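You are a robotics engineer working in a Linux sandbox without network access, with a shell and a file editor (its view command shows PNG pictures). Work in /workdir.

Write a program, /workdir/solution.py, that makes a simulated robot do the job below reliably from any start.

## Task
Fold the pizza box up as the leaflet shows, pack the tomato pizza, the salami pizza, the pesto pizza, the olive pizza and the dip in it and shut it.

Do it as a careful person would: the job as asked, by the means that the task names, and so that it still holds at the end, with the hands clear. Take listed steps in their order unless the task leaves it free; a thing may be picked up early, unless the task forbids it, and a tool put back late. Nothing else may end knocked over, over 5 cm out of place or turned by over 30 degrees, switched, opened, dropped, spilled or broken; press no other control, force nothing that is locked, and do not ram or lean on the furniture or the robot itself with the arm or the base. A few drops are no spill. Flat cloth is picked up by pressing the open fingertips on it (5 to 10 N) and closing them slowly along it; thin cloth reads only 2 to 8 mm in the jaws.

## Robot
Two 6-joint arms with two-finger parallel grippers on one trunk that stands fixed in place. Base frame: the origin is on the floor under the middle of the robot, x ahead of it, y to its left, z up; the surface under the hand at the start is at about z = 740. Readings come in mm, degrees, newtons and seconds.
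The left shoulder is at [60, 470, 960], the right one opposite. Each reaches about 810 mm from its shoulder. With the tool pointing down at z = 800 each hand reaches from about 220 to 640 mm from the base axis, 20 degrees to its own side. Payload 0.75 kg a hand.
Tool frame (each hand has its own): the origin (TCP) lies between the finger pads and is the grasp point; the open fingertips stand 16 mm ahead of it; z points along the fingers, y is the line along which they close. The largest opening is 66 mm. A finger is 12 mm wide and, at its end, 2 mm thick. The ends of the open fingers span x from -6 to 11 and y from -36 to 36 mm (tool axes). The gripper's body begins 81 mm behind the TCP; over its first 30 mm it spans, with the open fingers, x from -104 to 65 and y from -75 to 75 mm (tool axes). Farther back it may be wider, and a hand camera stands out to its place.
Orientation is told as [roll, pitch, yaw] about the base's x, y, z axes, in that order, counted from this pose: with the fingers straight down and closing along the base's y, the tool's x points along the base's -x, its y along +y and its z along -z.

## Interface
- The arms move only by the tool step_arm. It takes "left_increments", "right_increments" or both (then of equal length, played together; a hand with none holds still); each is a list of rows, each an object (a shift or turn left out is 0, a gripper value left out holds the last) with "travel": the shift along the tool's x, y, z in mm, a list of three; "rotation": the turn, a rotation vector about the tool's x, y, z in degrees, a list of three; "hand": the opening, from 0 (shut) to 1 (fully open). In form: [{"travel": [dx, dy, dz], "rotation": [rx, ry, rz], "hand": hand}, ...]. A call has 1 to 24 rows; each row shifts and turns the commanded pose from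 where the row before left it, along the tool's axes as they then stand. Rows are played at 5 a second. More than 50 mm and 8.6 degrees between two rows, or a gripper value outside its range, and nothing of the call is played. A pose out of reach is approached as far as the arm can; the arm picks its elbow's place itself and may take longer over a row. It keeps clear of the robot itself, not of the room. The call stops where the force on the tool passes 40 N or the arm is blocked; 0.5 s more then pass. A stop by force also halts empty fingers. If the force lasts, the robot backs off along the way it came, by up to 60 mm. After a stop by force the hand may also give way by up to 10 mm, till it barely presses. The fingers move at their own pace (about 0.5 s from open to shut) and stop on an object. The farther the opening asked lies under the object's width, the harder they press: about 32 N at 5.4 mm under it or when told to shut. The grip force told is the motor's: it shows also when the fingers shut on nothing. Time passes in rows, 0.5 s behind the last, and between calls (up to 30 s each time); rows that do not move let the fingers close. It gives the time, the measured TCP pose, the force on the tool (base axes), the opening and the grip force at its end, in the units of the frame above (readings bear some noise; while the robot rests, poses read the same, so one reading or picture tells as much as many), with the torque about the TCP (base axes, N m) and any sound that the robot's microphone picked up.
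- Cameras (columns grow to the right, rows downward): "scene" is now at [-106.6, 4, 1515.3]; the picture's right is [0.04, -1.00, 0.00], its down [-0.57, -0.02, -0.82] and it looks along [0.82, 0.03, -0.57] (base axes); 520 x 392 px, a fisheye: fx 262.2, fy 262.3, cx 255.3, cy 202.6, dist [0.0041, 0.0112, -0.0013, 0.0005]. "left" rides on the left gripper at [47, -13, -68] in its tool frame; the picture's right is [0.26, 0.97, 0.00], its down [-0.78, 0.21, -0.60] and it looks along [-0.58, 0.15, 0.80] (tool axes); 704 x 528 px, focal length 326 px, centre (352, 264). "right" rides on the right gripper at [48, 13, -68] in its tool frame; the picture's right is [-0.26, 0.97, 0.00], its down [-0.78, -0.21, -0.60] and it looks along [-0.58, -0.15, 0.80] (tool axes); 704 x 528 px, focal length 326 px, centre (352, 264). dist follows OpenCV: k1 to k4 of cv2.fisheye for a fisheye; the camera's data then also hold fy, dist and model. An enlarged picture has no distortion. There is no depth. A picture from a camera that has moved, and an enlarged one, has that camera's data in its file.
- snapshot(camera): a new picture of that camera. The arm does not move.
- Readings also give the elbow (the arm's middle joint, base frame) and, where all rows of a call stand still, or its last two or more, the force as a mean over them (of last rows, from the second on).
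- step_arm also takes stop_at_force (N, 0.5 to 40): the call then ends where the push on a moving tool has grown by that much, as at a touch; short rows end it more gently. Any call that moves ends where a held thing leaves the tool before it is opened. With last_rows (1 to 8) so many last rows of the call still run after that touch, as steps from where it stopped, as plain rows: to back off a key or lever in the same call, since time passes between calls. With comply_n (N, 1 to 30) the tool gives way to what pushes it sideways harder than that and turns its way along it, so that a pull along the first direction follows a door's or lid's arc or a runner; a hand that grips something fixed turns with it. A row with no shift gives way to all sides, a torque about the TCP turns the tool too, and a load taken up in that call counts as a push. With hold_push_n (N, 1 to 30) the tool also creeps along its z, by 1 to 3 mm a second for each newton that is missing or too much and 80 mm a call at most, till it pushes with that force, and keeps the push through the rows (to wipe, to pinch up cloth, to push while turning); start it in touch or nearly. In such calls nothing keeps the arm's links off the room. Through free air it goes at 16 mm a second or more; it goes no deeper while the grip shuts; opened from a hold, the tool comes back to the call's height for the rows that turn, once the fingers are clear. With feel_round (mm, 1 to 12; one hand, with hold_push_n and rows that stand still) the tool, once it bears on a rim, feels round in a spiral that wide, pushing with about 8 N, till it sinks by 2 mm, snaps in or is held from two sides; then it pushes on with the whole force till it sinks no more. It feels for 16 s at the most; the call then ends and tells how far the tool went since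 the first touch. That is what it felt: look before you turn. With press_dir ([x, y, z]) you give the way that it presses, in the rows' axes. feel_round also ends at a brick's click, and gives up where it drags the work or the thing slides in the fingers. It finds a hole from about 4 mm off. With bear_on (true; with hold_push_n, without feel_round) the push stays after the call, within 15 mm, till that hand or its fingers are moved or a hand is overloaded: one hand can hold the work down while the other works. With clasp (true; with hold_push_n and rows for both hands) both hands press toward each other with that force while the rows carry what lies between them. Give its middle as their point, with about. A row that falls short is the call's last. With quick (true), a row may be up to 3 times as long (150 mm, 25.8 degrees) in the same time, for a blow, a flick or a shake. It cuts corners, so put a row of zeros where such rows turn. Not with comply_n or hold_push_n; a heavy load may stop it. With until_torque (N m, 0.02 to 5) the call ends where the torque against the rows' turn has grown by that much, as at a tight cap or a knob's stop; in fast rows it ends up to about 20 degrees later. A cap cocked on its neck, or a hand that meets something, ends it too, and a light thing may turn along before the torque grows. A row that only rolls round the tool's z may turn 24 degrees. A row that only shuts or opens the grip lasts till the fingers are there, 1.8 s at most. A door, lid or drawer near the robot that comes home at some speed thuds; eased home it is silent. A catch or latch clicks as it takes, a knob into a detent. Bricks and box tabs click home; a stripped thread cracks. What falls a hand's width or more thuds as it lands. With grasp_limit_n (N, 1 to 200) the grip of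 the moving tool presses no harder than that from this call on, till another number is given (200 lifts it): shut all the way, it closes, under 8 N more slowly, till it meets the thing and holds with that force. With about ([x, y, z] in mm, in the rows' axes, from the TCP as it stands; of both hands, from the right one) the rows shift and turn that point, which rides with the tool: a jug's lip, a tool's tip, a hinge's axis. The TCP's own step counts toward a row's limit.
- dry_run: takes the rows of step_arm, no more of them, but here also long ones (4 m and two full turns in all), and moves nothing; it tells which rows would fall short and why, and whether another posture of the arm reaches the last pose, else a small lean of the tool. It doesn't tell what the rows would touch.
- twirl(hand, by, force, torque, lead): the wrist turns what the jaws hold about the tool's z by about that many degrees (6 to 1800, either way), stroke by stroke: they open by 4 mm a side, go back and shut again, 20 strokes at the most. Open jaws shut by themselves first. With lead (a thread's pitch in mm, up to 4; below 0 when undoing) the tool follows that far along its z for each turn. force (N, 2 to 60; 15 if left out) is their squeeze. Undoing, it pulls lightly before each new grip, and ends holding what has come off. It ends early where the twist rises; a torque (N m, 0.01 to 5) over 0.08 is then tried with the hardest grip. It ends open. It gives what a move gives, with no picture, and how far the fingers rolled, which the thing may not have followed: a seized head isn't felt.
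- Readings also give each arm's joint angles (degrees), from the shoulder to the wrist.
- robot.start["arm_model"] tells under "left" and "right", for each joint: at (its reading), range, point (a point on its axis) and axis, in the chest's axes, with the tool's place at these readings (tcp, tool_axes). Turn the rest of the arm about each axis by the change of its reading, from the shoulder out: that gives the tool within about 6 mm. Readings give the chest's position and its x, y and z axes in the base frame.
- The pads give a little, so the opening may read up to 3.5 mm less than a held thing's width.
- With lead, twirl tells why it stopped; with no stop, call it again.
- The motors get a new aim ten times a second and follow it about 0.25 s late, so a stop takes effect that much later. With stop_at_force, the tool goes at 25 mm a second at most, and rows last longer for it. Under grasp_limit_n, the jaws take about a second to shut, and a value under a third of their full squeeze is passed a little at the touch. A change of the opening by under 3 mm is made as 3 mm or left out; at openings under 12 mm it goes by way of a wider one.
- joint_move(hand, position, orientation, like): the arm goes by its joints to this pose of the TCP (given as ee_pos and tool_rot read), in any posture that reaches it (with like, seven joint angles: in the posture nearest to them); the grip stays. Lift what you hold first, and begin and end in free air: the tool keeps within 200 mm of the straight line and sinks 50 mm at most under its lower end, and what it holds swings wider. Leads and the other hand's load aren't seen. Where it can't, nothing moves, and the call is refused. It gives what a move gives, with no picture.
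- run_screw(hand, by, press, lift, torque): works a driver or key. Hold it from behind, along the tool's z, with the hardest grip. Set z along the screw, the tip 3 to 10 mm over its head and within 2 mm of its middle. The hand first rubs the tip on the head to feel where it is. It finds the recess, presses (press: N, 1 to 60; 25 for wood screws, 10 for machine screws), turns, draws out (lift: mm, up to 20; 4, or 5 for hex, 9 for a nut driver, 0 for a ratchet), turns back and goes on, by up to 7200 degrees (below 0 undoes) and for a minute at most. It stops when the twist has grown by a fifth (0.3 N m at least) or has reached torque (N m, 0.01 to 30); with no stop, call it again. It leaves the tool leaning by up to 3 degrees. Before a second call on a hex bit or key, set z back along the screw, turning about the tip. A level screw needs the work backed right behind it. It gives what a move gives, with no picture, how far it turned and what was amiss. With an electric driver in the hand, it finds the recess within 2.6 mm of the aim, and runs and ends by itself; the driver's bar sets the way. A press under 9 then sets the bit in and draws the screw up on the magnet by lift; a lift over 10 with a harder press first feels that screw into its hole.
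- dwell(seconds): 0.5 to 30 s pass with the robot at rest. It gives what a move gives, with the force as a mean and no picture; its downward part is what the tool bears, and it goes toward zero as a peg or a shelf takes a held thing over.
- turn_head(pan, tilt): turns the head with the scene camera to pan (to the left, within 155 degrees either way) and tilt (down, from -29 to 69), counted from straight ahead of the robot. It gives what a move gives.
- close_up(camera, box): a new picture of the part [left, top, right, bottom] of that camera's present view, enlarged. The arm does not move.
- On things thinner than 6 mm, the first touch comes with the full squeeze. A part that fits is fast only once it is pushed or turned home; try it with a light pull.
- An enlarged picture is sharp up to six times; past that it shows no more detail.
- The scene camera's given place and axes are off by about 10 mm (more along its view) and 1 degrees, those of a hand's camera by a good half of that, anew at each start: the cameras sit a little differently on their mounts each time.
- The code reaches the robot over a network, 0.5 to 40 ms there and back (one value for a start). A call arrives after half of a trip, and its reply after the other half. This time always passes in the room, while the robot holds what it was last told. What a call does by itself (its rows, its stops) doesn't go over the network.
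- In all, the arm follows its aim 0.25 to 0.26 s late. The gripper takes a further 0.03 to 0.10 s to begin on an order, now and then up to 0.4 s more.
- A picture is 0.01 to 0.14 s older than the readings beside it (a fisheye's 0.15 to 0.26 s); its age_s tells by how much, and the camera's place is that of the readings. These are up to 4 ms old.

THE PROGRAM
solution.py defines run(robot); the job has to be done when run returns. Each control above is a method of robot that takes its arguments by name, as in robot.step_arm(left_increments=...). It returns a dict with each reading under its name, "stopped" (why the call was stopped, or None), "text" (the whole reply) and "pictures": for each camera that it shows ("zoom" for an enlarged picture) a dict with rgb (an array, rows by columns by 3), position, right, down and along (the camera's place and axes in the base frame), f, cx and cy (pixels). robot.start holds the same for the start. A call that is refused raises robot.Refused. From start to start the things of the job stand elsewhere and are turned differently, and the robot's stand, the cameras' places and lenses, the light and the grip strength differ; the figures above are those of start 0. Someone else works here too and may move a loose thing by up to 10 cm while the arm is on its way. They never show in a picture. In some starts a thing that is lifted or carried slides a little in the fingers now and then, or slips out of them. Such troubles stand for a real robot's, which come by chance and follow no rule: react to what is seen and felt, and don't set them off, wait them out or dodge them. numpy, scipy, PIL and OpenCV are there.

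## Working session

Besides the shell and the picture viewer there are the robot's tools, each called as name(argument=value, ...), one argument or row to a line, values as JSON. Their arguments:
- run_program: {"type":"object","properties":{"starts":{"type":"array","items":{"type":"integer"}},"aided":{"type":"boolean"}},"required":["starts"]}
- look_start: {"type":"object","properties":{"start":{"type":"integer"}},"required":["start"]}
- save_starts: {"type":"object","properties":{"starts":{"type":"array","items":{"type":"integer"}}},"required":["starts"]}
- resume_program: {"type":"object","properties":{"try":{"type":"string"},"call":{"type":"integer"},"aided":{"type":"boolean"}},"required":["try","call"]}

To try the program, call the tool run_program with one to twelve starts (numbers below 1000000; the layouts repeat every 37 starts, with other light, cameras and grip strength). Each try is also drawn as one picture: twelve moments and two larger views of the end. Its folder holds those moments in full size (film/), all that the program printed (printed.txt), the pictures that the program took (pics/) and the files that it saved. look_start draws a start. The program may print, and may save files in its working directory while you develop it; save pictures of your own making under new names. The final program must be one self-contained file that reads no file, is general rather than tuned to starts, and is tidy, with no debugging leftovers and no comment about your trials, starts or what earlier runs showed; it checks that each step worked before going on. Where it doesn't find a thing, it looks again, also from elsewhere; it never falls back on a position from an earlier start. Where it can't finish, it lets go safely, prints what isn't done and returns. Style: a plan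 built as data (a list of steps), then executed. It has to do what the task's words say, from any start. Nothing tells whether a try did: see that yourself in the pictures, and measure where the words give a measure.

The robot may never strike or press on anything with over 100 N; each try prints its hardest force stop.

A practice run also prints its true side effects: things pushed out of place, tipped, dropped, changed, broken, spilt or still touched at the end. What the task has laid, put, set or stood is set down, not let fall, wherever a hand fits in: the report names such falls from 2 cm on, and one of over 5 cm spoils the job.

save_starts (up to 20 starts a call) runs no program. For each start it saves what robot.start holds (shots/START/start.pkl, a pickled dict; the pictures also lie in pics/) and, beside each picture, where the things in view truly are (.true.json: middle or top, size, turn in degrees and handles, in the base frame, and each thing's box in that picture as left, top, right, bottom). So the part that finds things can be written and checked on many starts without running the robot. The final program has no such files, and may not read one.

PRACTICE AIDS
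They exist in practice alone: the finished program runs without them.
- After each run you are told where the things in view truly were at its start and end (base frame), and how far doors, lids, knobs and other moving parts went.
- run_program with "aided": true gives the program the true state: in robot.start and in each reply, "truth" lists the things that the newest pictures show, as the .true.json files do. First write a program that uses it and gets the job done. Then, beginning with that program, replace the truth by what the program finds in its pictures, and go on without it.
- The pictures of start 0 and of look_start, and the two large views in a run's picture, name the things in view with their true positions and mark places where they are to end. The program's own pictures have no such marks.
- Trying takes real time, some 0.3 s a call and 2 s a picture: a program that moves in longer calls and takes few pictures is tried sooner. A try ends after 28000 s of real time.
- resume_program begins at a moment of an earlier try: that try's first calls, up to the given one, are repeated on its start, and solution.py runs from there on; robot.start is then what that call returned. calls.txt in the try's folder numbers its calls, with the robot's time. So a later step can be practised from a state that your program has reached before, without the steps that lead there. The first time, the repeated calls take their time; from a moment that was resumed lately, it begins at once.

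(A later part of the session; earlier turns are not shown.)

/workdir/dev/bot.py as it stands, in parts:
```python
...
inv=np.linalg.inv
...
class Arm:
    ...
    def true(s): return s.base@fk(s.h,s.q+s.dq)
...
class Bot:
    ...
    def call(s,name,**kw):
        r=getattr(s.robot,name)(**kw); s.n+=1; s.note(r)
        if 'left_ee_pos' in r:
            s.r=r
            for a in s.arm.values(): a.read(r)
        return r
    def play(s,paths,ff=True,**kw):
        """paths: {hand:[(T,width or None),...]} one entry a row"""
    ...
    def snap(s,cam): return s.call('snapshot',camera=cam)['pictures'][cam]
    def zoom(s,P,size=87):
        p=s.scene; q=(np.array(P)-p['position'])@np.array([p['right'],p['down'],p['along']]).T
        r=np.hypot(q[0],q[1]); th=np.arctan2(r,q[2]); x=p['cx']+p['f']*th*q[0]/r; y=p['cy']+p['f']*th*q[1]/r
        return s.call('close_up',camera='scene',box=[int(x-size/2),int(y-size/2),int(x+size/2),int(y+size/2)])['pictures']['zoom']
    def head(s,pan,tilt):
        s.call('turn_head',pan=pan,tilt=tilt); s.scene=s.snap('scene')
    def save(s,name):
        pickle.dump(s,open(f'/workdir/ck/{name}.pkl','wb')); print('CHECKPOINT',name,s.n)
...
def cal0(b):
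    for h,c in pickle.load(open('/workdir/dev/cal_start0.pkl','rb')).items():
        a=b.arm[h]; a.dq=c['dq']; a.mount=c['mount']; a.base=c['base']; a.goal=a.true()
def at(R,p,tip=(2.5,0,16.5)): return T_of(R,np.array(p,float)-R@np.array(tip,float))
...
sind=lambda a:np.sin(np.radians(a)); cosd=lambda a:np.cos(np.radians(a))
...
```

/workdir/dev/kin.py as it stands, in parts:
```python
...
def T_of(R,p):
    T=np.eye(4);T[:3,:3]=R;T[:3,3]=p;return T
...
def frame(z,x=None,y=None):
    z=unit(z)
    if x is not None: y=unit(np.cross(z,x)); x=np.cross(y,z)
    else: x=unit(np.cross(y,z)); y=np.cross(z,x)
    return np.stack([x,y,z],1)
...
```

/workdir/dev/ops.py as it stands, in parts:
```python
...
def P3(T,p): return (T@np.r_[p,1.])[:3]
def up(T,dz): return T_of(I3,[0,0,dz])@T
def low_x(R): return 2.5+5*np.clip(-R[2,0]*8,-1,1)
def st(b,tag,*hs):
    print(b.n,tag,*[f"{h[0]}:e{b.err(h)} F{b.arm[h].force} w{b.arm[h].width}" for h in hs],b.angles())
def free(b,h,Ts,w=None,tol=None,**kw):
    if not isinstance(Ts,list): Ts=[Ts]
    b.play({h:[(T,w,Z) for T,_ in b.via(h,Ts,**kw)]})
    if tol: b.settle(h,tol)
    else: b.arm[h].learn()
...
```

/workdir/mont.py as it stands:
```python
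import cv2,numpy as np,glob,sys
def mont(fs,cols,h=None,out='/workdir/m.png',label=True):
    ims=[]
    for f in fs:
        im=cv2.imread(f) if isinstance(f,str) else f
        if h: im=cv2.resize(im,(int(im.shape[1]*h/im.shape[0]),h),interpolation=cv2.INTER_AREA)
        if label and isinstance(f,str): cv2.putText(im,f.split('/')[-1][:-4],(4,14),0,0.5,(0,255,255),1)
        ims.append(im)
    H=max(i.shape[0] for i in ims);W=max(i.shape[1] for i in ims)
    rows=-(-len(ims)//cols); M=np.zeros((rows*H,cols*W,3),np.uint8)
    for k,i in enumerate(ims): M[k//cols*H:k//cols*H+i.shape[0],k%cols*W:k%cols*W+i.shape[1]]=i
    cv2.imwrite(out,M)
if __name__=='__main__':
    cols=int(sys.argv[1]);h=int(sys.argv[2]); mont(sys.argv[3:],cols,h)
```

```bash
cd /workdir && python3 mont.py 3 392 runs/003_start0/pics/004_zoom.png runs/005_start0/pics/01[3-6]_zoom.png runs/005_start0/pics/009_zoom.png
```

```text
(no output)
```

View /workdir/m.png

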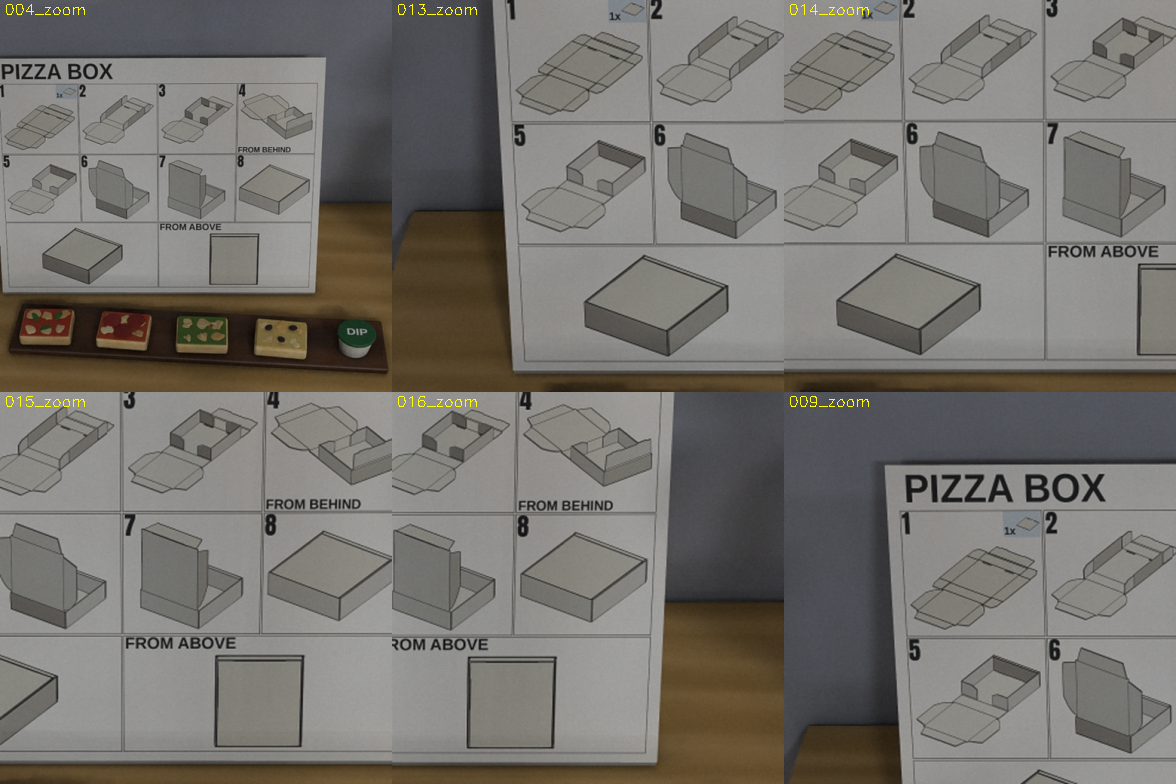

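```bash
cd /workdir && cat >> dev/ops.py <<'E'

def edge_of(a,L,th):
    return np.array([a+L*cosd(th)+1.5*sind(th),L*sind(th)-1.5*cosd(th)-1.5])
def stroke(a,L,th0,th1,step=6):
    """(roll, opening) pairs that carry the edge from th0 to th1 without sliding on the finger"""
    s=max(edge_of(a,L,th0)[1],0); out=[]
    for th in np.linspace(th0,th1,int(abs(th1-th0)/step)+2):
        e=edge_of(a,L,th); r=np.hypot(*e)
        phi=np.degrees(np.arctan2(e[1],e[0])-np.arcsin(min(s/r,0.9)))
        phi=min(phi,52)
        ss=-e[0]*sind(phi)+e[1]*cosd(phi)
        out.append((phi,e[0]*cosd(phi)+e[1]*sind(phi)-0.08*ss))
    return out
def fold(b,h,H,L,ys,be=0,press=18,sq=9,back=26,goal=90,dbg=True):
    """H: origin on the table under the crease, x outward, z up"""
    rot=lambda phi:Ry(-phi)@Rx(be)@frame([0,0,-1],y=[ys,0,0])
    byB=lambda t,w,x,z:H@at(rot(-t),[L+x,0,z],(low_x(rot(-t)),ys*w/2,16.5))
    arm=b.arm[h]; w0=min(L+16,65); w1=L+3; t0=np.degrees(np.arcsin(6/w0)); t1=np.degrees(np.arcsin(1.5/w1))
    free(b,h,byB(t0,w0,4,45),w0); free(b,h,byB(t0,w0,4,5),tol=1,step=12)
    b.snap(h)
    b.play({h:[(byB(t0,w0,x,z),None,[0,0,-f]) for x,z,f in((4,2,0),(4,0.5,1),(1,0.5,1.5),(-2,0.5,1.5))]},grasp_limit_n=sq); st(b,'touch',h)
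    n=4; mix=lambda p,q,i:p+(q-p)*i/n
    b.play({h:[(byB(t0,w0,-1,0),None,[0,0,-press*.6])]+[(byB(mix(t0,t1,i),mix(w0,w1,i),-1,0),mix(w0,w1,i),[0,0,-press]) for i in range(1,n+1)]}); st(b,f'bite g{b.r[h+"_grasp_force"]}',h)
    w=arm.width; T0=arm.true(); A=P3(inv(H)@T0,[low_x(T0),-ys*w/2,16.5]); A[2]=3; F=[0,0,-press]
    byA=lambda phi,w:H@at(rot(phi),A,(low_x(rot(phi)),-ys*w/2,16.5))
    b.play({h:[(byA(p,w),w-6,F) for p in (0,3,6,10)]}); st(b,f'lift g{b.r[h+"_grasp_force"]}',h)
    if arm.width<w1-6 or b.r[h+'_grasp_force']<2: return False
    a=arm.width-L; A=P3(inv(H)@arm.true(),[low_x(T0),-ys*arm.width/2,16.5]); A[2]=3; print('a',a,'A',A)
    run=lambda path,tag,bite=0:(b.play({h:[(byA(p,w),w-bite,F) for p,w in path]}),st(b,tag+f' g{b.r[h+"_grasp_force"]}',h))
    top=56; s=stroke(a,L,0,top); run([p for p in s if p[0]>11],'stroke1',5)
    if arm.width<s[-1][1]-4: return False
    for nxt in (86,goal+back):
        th=top-back; k=[p for p in s if p[0]>s[-1][0]-back][::-1]; wo=min(k[-1][1]+9,66)
        s=stroke(a,L,th,nxt); wo=min(max(wo,s[0][1]+7),66)
        run(k+[(k[-1][0]-4,wo)]+[(p,wo) for p in np.linspace(k[-1][0]-4,0,5)[1:]],'back')
        if dbg: b.snap(h)
        run(s,f'stroke {nxt}'); top=nxt
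    k=[p for p in s if p[0]>s[-1][0]-back][::-1]
    run(k+[(p,k[-1][1]+8) for p in np.linspace(k[-1][0]-4,0,4)],'back')
    w=arm.width
    b.play({h:[(byA(0,w),None,Z)]},grasp_limit_n=200)
    free(b,h,up(byA(0,w),70)); st(b,'done',h)
    return True
E
cat > solution.py <<'E'
import sys
sys.path.insert(0,'/workdir/dev')
from ops import *
def run(robot):
    b=Bot(robot); cal0(b); b.verbose=False
    b.head(0,55)
    free(b,'left',T_of(R0,[300,330,1000])); b.snap('right')
    B=T_of(Rz(-4.34),[361.1,-109.6,740])
    ok=fold(b,'right',B@T_of(I3,[86.5,-50,0]),50,-1)
    b.snap('right'); b.call('dwell',seconds=10); st(b,'wait'); b.save('a')
    b.zoom((B@[0,0,30,1])[:3],130)
E
```

```text
(no output)
```

run_program(
  starts=[0],
  aided=true,
)

```text
start 0: the program ran to its end; ended at 27 s after 16 calls; force stops 0; side effects: supper box is still touched; picture: runs/026_start0/film.png
truly, at the start (base frame, mm): pizza box middle [361.0, -110.0, 741.0], turned -4.0 degrees; tomato pizza middle [613.0, 162.0, 759.0], turned -91.0 degrees; pizza box inside top [361.0, -108.0, 743.0], turned -4.0 degrees; salami pizza middle [606.0, 64.0, 759.0], turned -96.0 degrees; pesto pizza middle [599.0, -34.0, 759.0], turned -92.0 degrees; olive pizza middle [592.0, -131.0, 759.0], turned -97.0 degrees; dip middle [586.0, -222.0, 763.0], turned -94.0 degrees; pizza box lid middle [378.0, 118.0, 741.0], turned to 0.0 degrees (shut 90.0, open 0.0); pizza box left lid wing middle [277.0, 129.0, 741.0], turned to 0.0 degrees (shut 90.0, open 0.0); pizza box front wall middle [352.0, -226.0, 741.0], turned to -0.0 degrees (shut 90.0, open 0.0); pizza box left side middle [250.0, -101.0, 741.0], turned to 0.0 degrees (shut 90.0, open 0.0); pizza box back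 wall middle [370.0, 7.0, 741.0], turned to -0.0 degrees (shut 90.0, open 0.0); pizza box left front ear middle [241.0, -218.0, 741.0], turned to -0.0 degrees (shut 90.0, open 0.0); pizza box wall top middle [350.0, -254.0, 741.0], turned to -0.0 degrees (shut 90.0, open 0.0); pizza box left back ear middle [259.0, 15.0, 741.0], turned to 0.0 degrees (shut 90.0, open 0.0); pizza box lid flap middle [387.0, 225.0, 741.0], turned to 0.0 degrees (shut 90.0, open 0.0)
truly, at the end (base frame, mm): pizza box middle [354.0, -111.0, 742.0], turned -5.0 degrees; tomato pizza middle [613.0, 162.0, 759.0], turned -91.0 degrees; pizza box inside top [354.0, -110.0, 743.0], turned -5.0 degrees; salami pizza middle [606.0, 64.0, 759.0], turned -96.0 degrees; pesto pizza middle [599.0, -34.0, 759.0], turned -92.0 degrees; olive pizza middle [592.0, -131.0, 759.0], turned -97.0 degrees; dip middle [586.0, -222.0, 763.0], turned -94.0 degrees; pizza box right side middle [465.0, -122.0, 742.0], turned to 0.1 degrees (shut 90.0, open 0.0); pizza box right front ear middle [454.0, -239.0, 742.0], turned to 0.0 degrees (shut 90.0, open 0.0); pizza box front wall middle [343.0, -228.0, 742.0], turned to 0.0 degrees (shut 90.0, open 0.0); pizza box wall top middle [340.0, -256.0, 742.0], turned to -0.0 degrees (shut 90.0, open 0.0); pizza box inner wall middle [338.0, -284.0, 742.0], turned to -0.0 degrees (shut 90.0, open 0.0); pizza box right back ear middle [476.0, -6.0, 742.0], turned to 0.0 degrees (shut 90.0, open 0.0); pizza box back wall middle [365.0, 5.0, 742.0], turned to 0.0 degrees (shut 90.0, open 0.0); pizza box left side middle [243.0, -101.0, 742.0], turned to 0.0 degrees (shut 90.0, open 0.0); pizza box left front ear middle [232.0, -218.0, 742.0], turned to 0.0 degrees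 (shut 90.0, open 0.0)
truly, parts that move: pizza box lid turns from 90 (shut) to 0 (open) degrees: 0 at the start, 0 to 0 on the way, 0 at the end; pizza box left lid wing turns from 90 (shut) to 0 (open) degrees: 0 at the start, 0 to 0 on the way, 0 at the end; pizza box front wall turns from 90 (shut) to 0 (open) degrees: -0 at the start, -0 to -0 on the way, 0 at the end; pizza box left side turns from 90 (shut) to 0 (open) degrees: 0 at the start, 0 to 0 on the way, 0 at the end; pizza box back wall turns from 90 (shut) to 0 (open) degrees: -0 at the start, -0 to -0 on the way, 0 at the end; pizza box left front ear turns from 90 (shut) to 0 (open) degrees: -0 at the start, -0 to -0 on the way, 0 at the end; pizza box wall top turns from 90 (shut) to 0 (open) degrees: -0 at the start, -0 to -0 on the way, -0 at the end; pizza box left back ear turns from 90 (shut) to 0 (open) degrees: 0 at the start, 0 to 0 on the way, 0 at the end
10 touch r:e[ 1.3 -1.   0.5] F[ 4.8  2.1 -0.9] w66.0  box[361.0, -110.0, 742.0]-4 t0
11 bite g8.7 r:e[-2.8 -1.6  1.7] F[ 6.8  2.8 16.2] w56.0 rs=1 box[359.0, -109.0, 741.0]-5 t0
12 lift g8.8 r:e[-3.3 -2.1  0.4] F[ 6.9  4.2 14.6] w54.5 rs=14 box[357.0, -110.0, 741.0]-5 t0
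a 4.5 A [-10.6  -3.9   3. ]
13 stroke1 g0.1 r:e[-4.8 -1.6 -1.5] F[-0.6  2.4 22.7] w45.0  box[354.0, -111.0, 742.0]-5 t0
15 wait  box[354.0, -111.0, 742.0]-5 t0
CHECKPOINT a 15
```

```bash
cd /workdir; ls; ls dev; wc -l dev/*.py; cat solution.py
```

```text
cal0.pkl
cal0b.pkl
cal1.py
cal2.py
cal3.py
cal4.py
ck
dev
fr.py
fr2.py
geo.py
gv.py
last.sh
lib0.py
m.png
m2.png
mont.py
pics
poses20.npy
rect.py
runs
shots
solution.py
st.py
start0
summ.py
t1.py
__pycache__
bot.py
cal.py
cal_start0.pkl
geom.py
kin.py
ops.py
vis0.py
  123 dev/bot.py
    2 dev/cal.py
   86 dev/geom.py
   53 dev/kin.py
   76 dev/ops.py
   56 dev/vis0.py
  396 total
import sys
sys.path.insert(0,'/workdir/dev')
from ops import *
def run(robot):
    b=Bot(robot); cal0(b); b.verbose=False
    b.head(0,55)
    free(b,'left',T_of(R0,[300,330,1000])); b.snap('right')
    B=T_of(Rz(-4.34),[361.1,-109.6,740])
    ok=fold(b,'right',B@T_of(I3,[86.5,-50,0]),50,-1)
    b.snap('right'); b.call('dwell',seconds=10); st(b,'wait'); b.save('a')
    b.zoom((B@[0,0,30,1])[:3],130)
```

```bash
cd /workdir; cat dev/bot.py dev/ops.py
```

```text
from kin import *
import pickle
np.set_printoptions(precision=1,suppress=True,linewidth=200)
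inv=np.linalg.inv
KP=np.array([2.5,3.3,2.9,1.5,2.0,1.0])
def load_on_shoulder(h,q):
    T,P,A=fk(h,q,True)
    return np.cross(1.9*(P[2]-P[1])+1.3*(P[3]-P[2])+100*T[:3,2]-15*T[:3,0],[0,0,-0.0098])@A[1]
def band(h,q):
    g=load_on_shoulder(h,q)
    return np.array([0,0.2*(g-5),0,0,0,0]),np.array([0.17,0.55+0.09*g,0.47,0.15,0.25,0.15])
def near_ik(h,T,q0):
    best=None
    for flip in (False,True):
        q=ik(h,T,flip)
        if q is None: raise ValueError(f'{h} out of reach {T[:3,3]}')
        if best is None or abs(q-q0).sum()<abs(best-q0).sum(): best=q
    return best
class Arm:
    def __init__(s,h,r):
        s.h=h; s.cmd=pose(r,h); s.q=q6(r,h); s.q=near_ik(h,s.cmd,s.q); s.qd=s.q.copy(); s.sense=np.zeros(6); s.bias=np.zeros(6); s.push=np.zeros(3); s.lead=np.zeros(6)
        s.dq=np.zeros(6); s.base=np.eye(4); s.mount=None; s.width=r[h+'_width']; s.grip=s.width; s.goal=s.true()
    def true(s): return s.base@fk(s.h,s.q+s.dq)
    def joints(s,T): return near_ik(s.h,inv(s.base)@T,s.qd+s.dq)-s.dq
    def aim(s,T,ff=True,F=None):
        q=s.joints(T); d=q-s.qd
        if F is not None: s.push=np.array(F,float)
        _,P,A=fk(s.h,q,True); lead=(np.cross((T@[0,0,16,1])[:3]-P,s.push)*A).sum(1)/1000/KP
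        d=d+0.3*(lead-s.lead); s.lead=lead
        if ff: s.sense=np.clip(s.sense+d/0.04,-1,1)
        s.qd=q; s.goal=T; mid,half=band(s.h,q)
        return fk(s.h,q+lead-mid+s.sense*half-s.bias)
    def read(s,r):
        s.q=near_ik(s.h,pose(r,s.h),q6(r,s.h)); s.width=r[s.h+'_width']; s.force=np.array(r[s.h+'_force'])
    def learn(s):
        s.bias=s.bias+np.clip((s.q-s.qd)*(abs(s.sense)>0.9)*0.7,-0.6,0.6)
class Bot:
    def __init__(s,robot):
        s.robot=robot; s.r=robot.start; s.arm={h:Arm(h,s.r) for h in SIDE}; s.n=0; s.truth={}; s.note(s.r); s.verbose=True
    def __getstate__(s): return {k:v for k,v in s.__dict__.items() if k not in('robot','r')}
    def note(s,r):
        for t in r.get('truth') or []: s.truth[t['name'].replace('pizza box ','')]=dict(t,n=s.n)
    def call(s,name,**kw):
        r=getattr(s.robot,name)(**kw); s.n+=1; s.note(r)
        if 'left_ee_pos' in r:
            s.r=r
            for a in s.arm.values(): a.read(r)
        return r
    def play(s,paths,ff=True,**kw):
        """paths: {hand:[(T,width or None),...]} one entry a row"""
        n=max(len(p) for p in paths.values()); rows={h:[] for h in paths}; cmds={h:[] for h in paths}
        for i in range(n):
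            nxt={}
            for h,p in paths.items():
                a=s.arm[h]; T,w,*F=p[min(i,len(p)-1)]
                nxt[h]=(a.cmd,a.aim(T,ff,*F) if i<len(p) and T is not None else a.cmd,w)
            m=max(int(max(dist(A,B)[0]/48,dist(A,B)[1]/8.4))+1 for A,B,w in nxt.values())
            for h,(A,B,w) in nxt.items():
                a=s.arm[h]
                for k in range(m):
                    rw=row(interp(A,B,k/m),interp(A,B,(k+1)/m))
                    if w is not None: rw['hand']=float(np.clip(w/66,0,1)); a.grip=w
                    rows[h].append(rw)
                a.cmd=B
        n=len(next(iter(rows.values()))); k=-(-n//24); size=-(-n//k)
        for i in range(0,n,size):
            r=s.call('step_arm',**{h+'_increments':v[i:i+size] for h,v in rows.items()},**kw)
            extra=[x for x in r['text'].split('\n') if not x.startswith(('left_','right_','chest','head','clock','left joints','right joints','hardest','stops so far','stopped in'))]
            if extra: print('  #',s.n,extra)
            if r['stopped'] or 'out of reach' in r['text']:
                print('STOPPED',r['stopped'])
                for h in paths:
                    a=s.arm[h]; a.cmd=pose(r,h); a.qd=a.q.copy(); a.sense[:]=0; a.goal=a.true(); a.push=np.zeros(3); a.lead=np.zeros(6)
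                break
        return r
    def line(s,h,T,w=None,step=25,turn=7,start=None):
        A=s.arm[h].goal if start is None else start; d,a=dist(A,T); n=int(max(d/step,a/turn))+1
        return [(interp(A,T,(i+1)/n),w) for i in range(n)]
    def via(s,h,Ts,w=None,step=25,turn=7):
        out=[];A=None
        for T in Ts: out+=s.line(h,T,w,step,turn,A);A=T
        return out
    def err(s,h):
        a=s.arm[h]; return (a.true()@[0,0,16,1]-a.goal@[0,0,16,1])[:3]
    def settle(s,h,tol=0.7,tries=4):
        a=s.arm[h]
        for i in range(tries):
            a.learn()
            if np.linalg.norm(s.err(h))<tol: break
            a.qd=a.q.copy(); s.play({h:[(a.goal,None)]})
    def go(s,h,Ts,w=None,step=25,turn=7,free=True,tol=None,tag='',**kw):
        if not isinstance(Ts,list): Ts=[Ts]
        r=s.play({h:s.via(h,Ts,w,step,turn)},**kw); e=s.err(h)
        if tol: s.settle(h,tol)
        elif free: s.arm[h].learn()
        if s.verbose: print(s.n,h[0],tag,'err',e,s.err(h) if tol else '','F',s.arm[h].force,'w',s.arm[h].width,s.angles())
        return r
    def angles(s):
        ab=lambda n:''.join(w[0] for w in n.split()) if n not in('lid flap','lid') else n.split()[-1]
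        b=s.truth.get('pizza box')
        return ' '.join(f"{ab(n)}={t['now']:.0f}" for n,t in s.truth.items() if 'now' in t and t['n']==s.n and abs(t['now'])>0.6)+(f" box{b['centre']}{b['yaw']:.0f} t{b['tilt']}" if b and b['n']==s.n else '')
    def snap(s,cam): return s.call('snapshot',camera=cam)['pictures'][cam]
    def zoom(s,P,size=87):
        p=s.scene; q=(np.array(P)-p['position'])@np.array([p['right'],p['down'],p['along']]).T
        r=np.hypot(q[0],q[1]); th=np.arctan2(r,q[2]); x=p['cx']+p['f']*th*q[0]/r; y=p['cy']+p['f']*th*q[1]/r
        return s.call('close_up',camera='scene',box=[int(x-size/2),int(y-size/2),int(x+size/2),int(y+size/2)])['pictures']['zoom']
    def head(s,pan,tilt):
        s.call('turn_head',pan=pan,tilt=tilt); s.scene=s.snap('scene')
    def save(s,name):
        pickle.dump(s,open(f'/workdir/ck/{name}.pkl','wb')); print('CHECKPOINT',name,s.n)
    @staticmethod
    def load(robot,name):
        s=pickle.load(open(f'/workdir/ck/{name}.pkl','rb')); s.robot=robot; s.r=robot.start; return s
def cal0(b):
    for h,c in pickle.load(open('/workdir/dev/cal_start0.pkl','rb')).items():
        a=b.arm[h]; a.dq=c['dq']; a.mount=c['mount']; a.base=c['base']; a.goal=a.true()
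def at(R,p,tip=(2.5,0,16.5)): return T_of(R,np.array(p,float)-R@np.array(tip,float))
def D(*v): return unit(v)
sind=lambda a:np.sin(np.radians(a)); cosd=lambda a:np.cos(np.radians(a))
def boxT(b):
    t=b.truth['pizza box']; return T_of(Rz(t['yaw']),[*t['centre'][:2],740])
def about(p,axis,deg):
    R=Rot.from_rotvec(unit(axis)*deg,degrees=True).as_matrix(); p=np.array(p,float); return T_of(R,p-R@p)
from bot import *
Z=np.zeros(3); I3=np.eye(3)
def P3(T,p): return (T@np.r_[p,1.])[:3]
def up(T,dz): return T_of(I3,[0,0,dz])@T
def low_x(R): return 2.5+5*np.clip(-R[2,0]*8,-1,1)
def st(b,tag,*hs):
    print(b.n,tag,*[f"{h[0]}:e{b.err(h)} F{b.arm[h].force} w{b.arm[h].width}" for h in hs],b.angles())
def free(b,h,Ts,w=None,tol=None,**kw):
    if not isinstance(Ts,list): Ts=[Ts]
    b.play({h:[(T,w,Z) for T,_ in b.via(h,Ts,**kw)]})
    if tol: b.settle(h,tol)
    else: b.arm[h].learn()
def drag(b,h,B,G,p=(0,-20)):
    R=Rx(12*SIDE[h])@frame([0,0,-1],y=[1,0,0]); L=at(R,[*p,3],(low_x(R),0,16.5))
    free(b,h,[up(B@L,50),up(B@L,6)],66)
    F=[0,0,-9]; n=int(dist(B,G)[0]/20+dist(B,G)[1]/4)+2
    b.play({h:[(B@L,None,Z),(B@L,None,F)]+[(interp(B,G,(i+1)/n)@L,None,F) for i in range(n)]}); st(b,'drag',h)
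    free(b,h,up(b.arm[h].true(),50))
def pry(b,h,E,ys=1,be=0,press=20,sq=12,top=32,w0=64,w1=52,t0=6,t1=1.5,gap=3,steps=([2,4,7,10],[14,20,26,32])):
    """E: origin at the foot of the free edge, x outward, z up"""
    def T(t,w,x,z):
        R=Ry(t)@Rx(be)@frame([0,0,-1],y=[ys,0,0]); return E@at(R,[x,0,z],(low_x(R),ys*w/2,16.5))
    tilt=lambda:ys*-np.degrees(np.arcsin(b.arm[h].true()[2,1]))
    free(b,h,T(t0,w0,gap+1,40),w0); free(b,h,T(t0,w0,gap+1,5),tol=1,step=12)
    b.snap(h)
    b.play({h:[(T(t0,w0,gap+1,z),None,[0,0,-f]) for z,f in((2,0),(0,1),(0,3))]+[(T(t0,w0,x,0),None,[0,0,-3]) for x in (gap-2,-2)]},grasp_limit_n=sq); st(b,f'touch {tilt():.1f}',h)
    n=4
    b.play({h:[(T(t0,w0,-1,0),None,[0,0,-press*.6])]+[(T(t0+(t1-t0)*i/n,w0+(w1-w0)*i/n,-1,0),w0+(w1-w0)*i/n,[0,0,-press]) for i in range(1,n+1)]}); st(b,f'bite {tilt():.1f} g{b.r[h+"_grasp_force"]}',h)
    w=b.arm[h].width; T0=b.arm[h].true(); A=P3(T0,[low_x(T0),-ys*w/2,16.5]); ax=E[:3,1]
    for ths in steps:
        b.play({h:[(about(A,-ax,th)@T0,w-6,[0,0,-press]) for th in ths]}); st(b,f'roll {tilt():.1f} g{b.r[h+"_grasp_force"]}',h)
        if b.arm[h].width<w-4.5: return False
    return True

def edge_of(a,L,th):
    return np.array([a+L*cosd(th)+1.5*sind(th),L*sind(th)-1.5*cosd(th)-1.5])
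def stroke(a,L,th0,th1,step=6):
    """(roll, opening) pairs that carry the edge from th0 to th1 without sliding on the finger"""
    s=max(edge_of(a,L,th0)[1],0); out=[]
    for th in np.linspace(th0,th1,int(abs(th1-th0)/step)+2):
        e=edge_of(a,L,th); r=np.hypot(*e)
        phi=np.degrees(np.arctan2(e[1],e[0])-np.arcsin(min(s/r,0.9)))
        phi=min(phi,52)
        ss=-e[0]*sind(phi)+e[1]*cosd(phi)
        out.append((phi,e[0]*cosd(phi)+e[1]*sind(phi)-0.08*ss))
    return out
def fold(b,h,H,L,ys,be=0,press=18,sq=9,back=26,goal=90,dbg=True):
    """H: origin on the table under the crease, x outward, z up"""
    rot=lambda phi:Ry(-phi)@Rx(be)@frame([0,0,-1],y=[ys,0,0])
    byB=lambda t,w,x,z:H@at(rot(-t),[L+x,0,z],(low_x(rot(-t)),ys*w/2,16.5))
    arm=b.arm[h]; w0=min(L+16,65); w1=L+3; t0=np.degrees(np.arcsin(6/w0)); t1=np.degrees(np.arcsin(1.5/w1))
    free(b,h,byB(t0,w0,4,45),w0); free(b,h,byB(t0,w0,4,5),tol=1,step=12)
    b.snap(h)
    b.play({h:[(byB(t0,w0,x,z),None,[0,0,-f]) for x,z,f in((4,2,0),(4,0.5,1),(1,0.5,1.5),(-2,0.5,1.5))]},grasp_limit_n=sq); st(b,'touch',h)
    n=4; mix=lambda p,q,i:p+(q-p)*i/n
    b.play({h:[(byB(t0,w0,-1,0),None,[0,0,-press*.6])]+[(byB(mix(t0,t1,i),mix(w0,w1,i),-1,0),mix(w0,w1,i),[0,0,-press]) for i in range(1,n+1)]}); st(b,f'bite g{b.r[h+"_grasp_force"]}',h)
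    w=arm.width; T0=arm.true(); A=P3(inv(H)@T0,[low_x(T0),-ys*w/2,16.5]); A[2]=3; F=[0,0,-press]
    byA=lambda phi,w:H@at(rot(phi),A,(low_x(rot(phi)),-ys*w/2,16.5))
    b.play({h:[(byA(p,w),w-6,F) for p in (0,3,6,10)]}); st(b,f'lift g{b.r[h+"_grasp_force"]}',h)
    if arm.width<w1-6 or b.r[h+'_grasp_force']<2: return False
    a=arm.width-L; A=P3(inv(H)@arm.true(),[low_x(T0),-ys*arm.width/2,16.5]); A[2]=3; print('a',a,'A',A)
    run=lambda path,tag,bite=0:(b.play({h:[(byA(p,w),w-bite,F) for p,w in path]}),st(b,tag+f' g{b.r[h+"_grasp_force"]}',h))
    top=56; s=stroke(a,L,0,top); run([p for p in s if p[0]>11],'stroke1',5)
    if arm.width<s[-1][1]-4: return False
    for nxt in (86,goal+back):
        th=top-back; k=[p for p in s if p[0]>s[-1][0]-back][::-1]; wo=min(k[-1][1]+9,66)
        s=stroke(a,L,th,nxt); wo=min(max(wo,s[0][1]+7),66)
        run(k+[(k[-1][0]-4,wo)]+[(p,wo) for p in np.linspace(k[-1][0]-4,0,5)[1:]],'back')
        if dbg: b.snap(h)
        run(s,f'stroke {nxt}'); top=nxt
    k=[p for p in s if p[0]>s[-1][0]-back][::-1]
    run(k+[(p,k[-1][1]+8) for p in np.linspace(k[-1][0]-4,0,4)],'back')
    w=arm.width
    b.play({h:[(byA(0,w),None,Z)]},grasp_limit_n=200)
    free(b,h,up(byA(0,w),70)); st(b,'done',h)
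    return True
```

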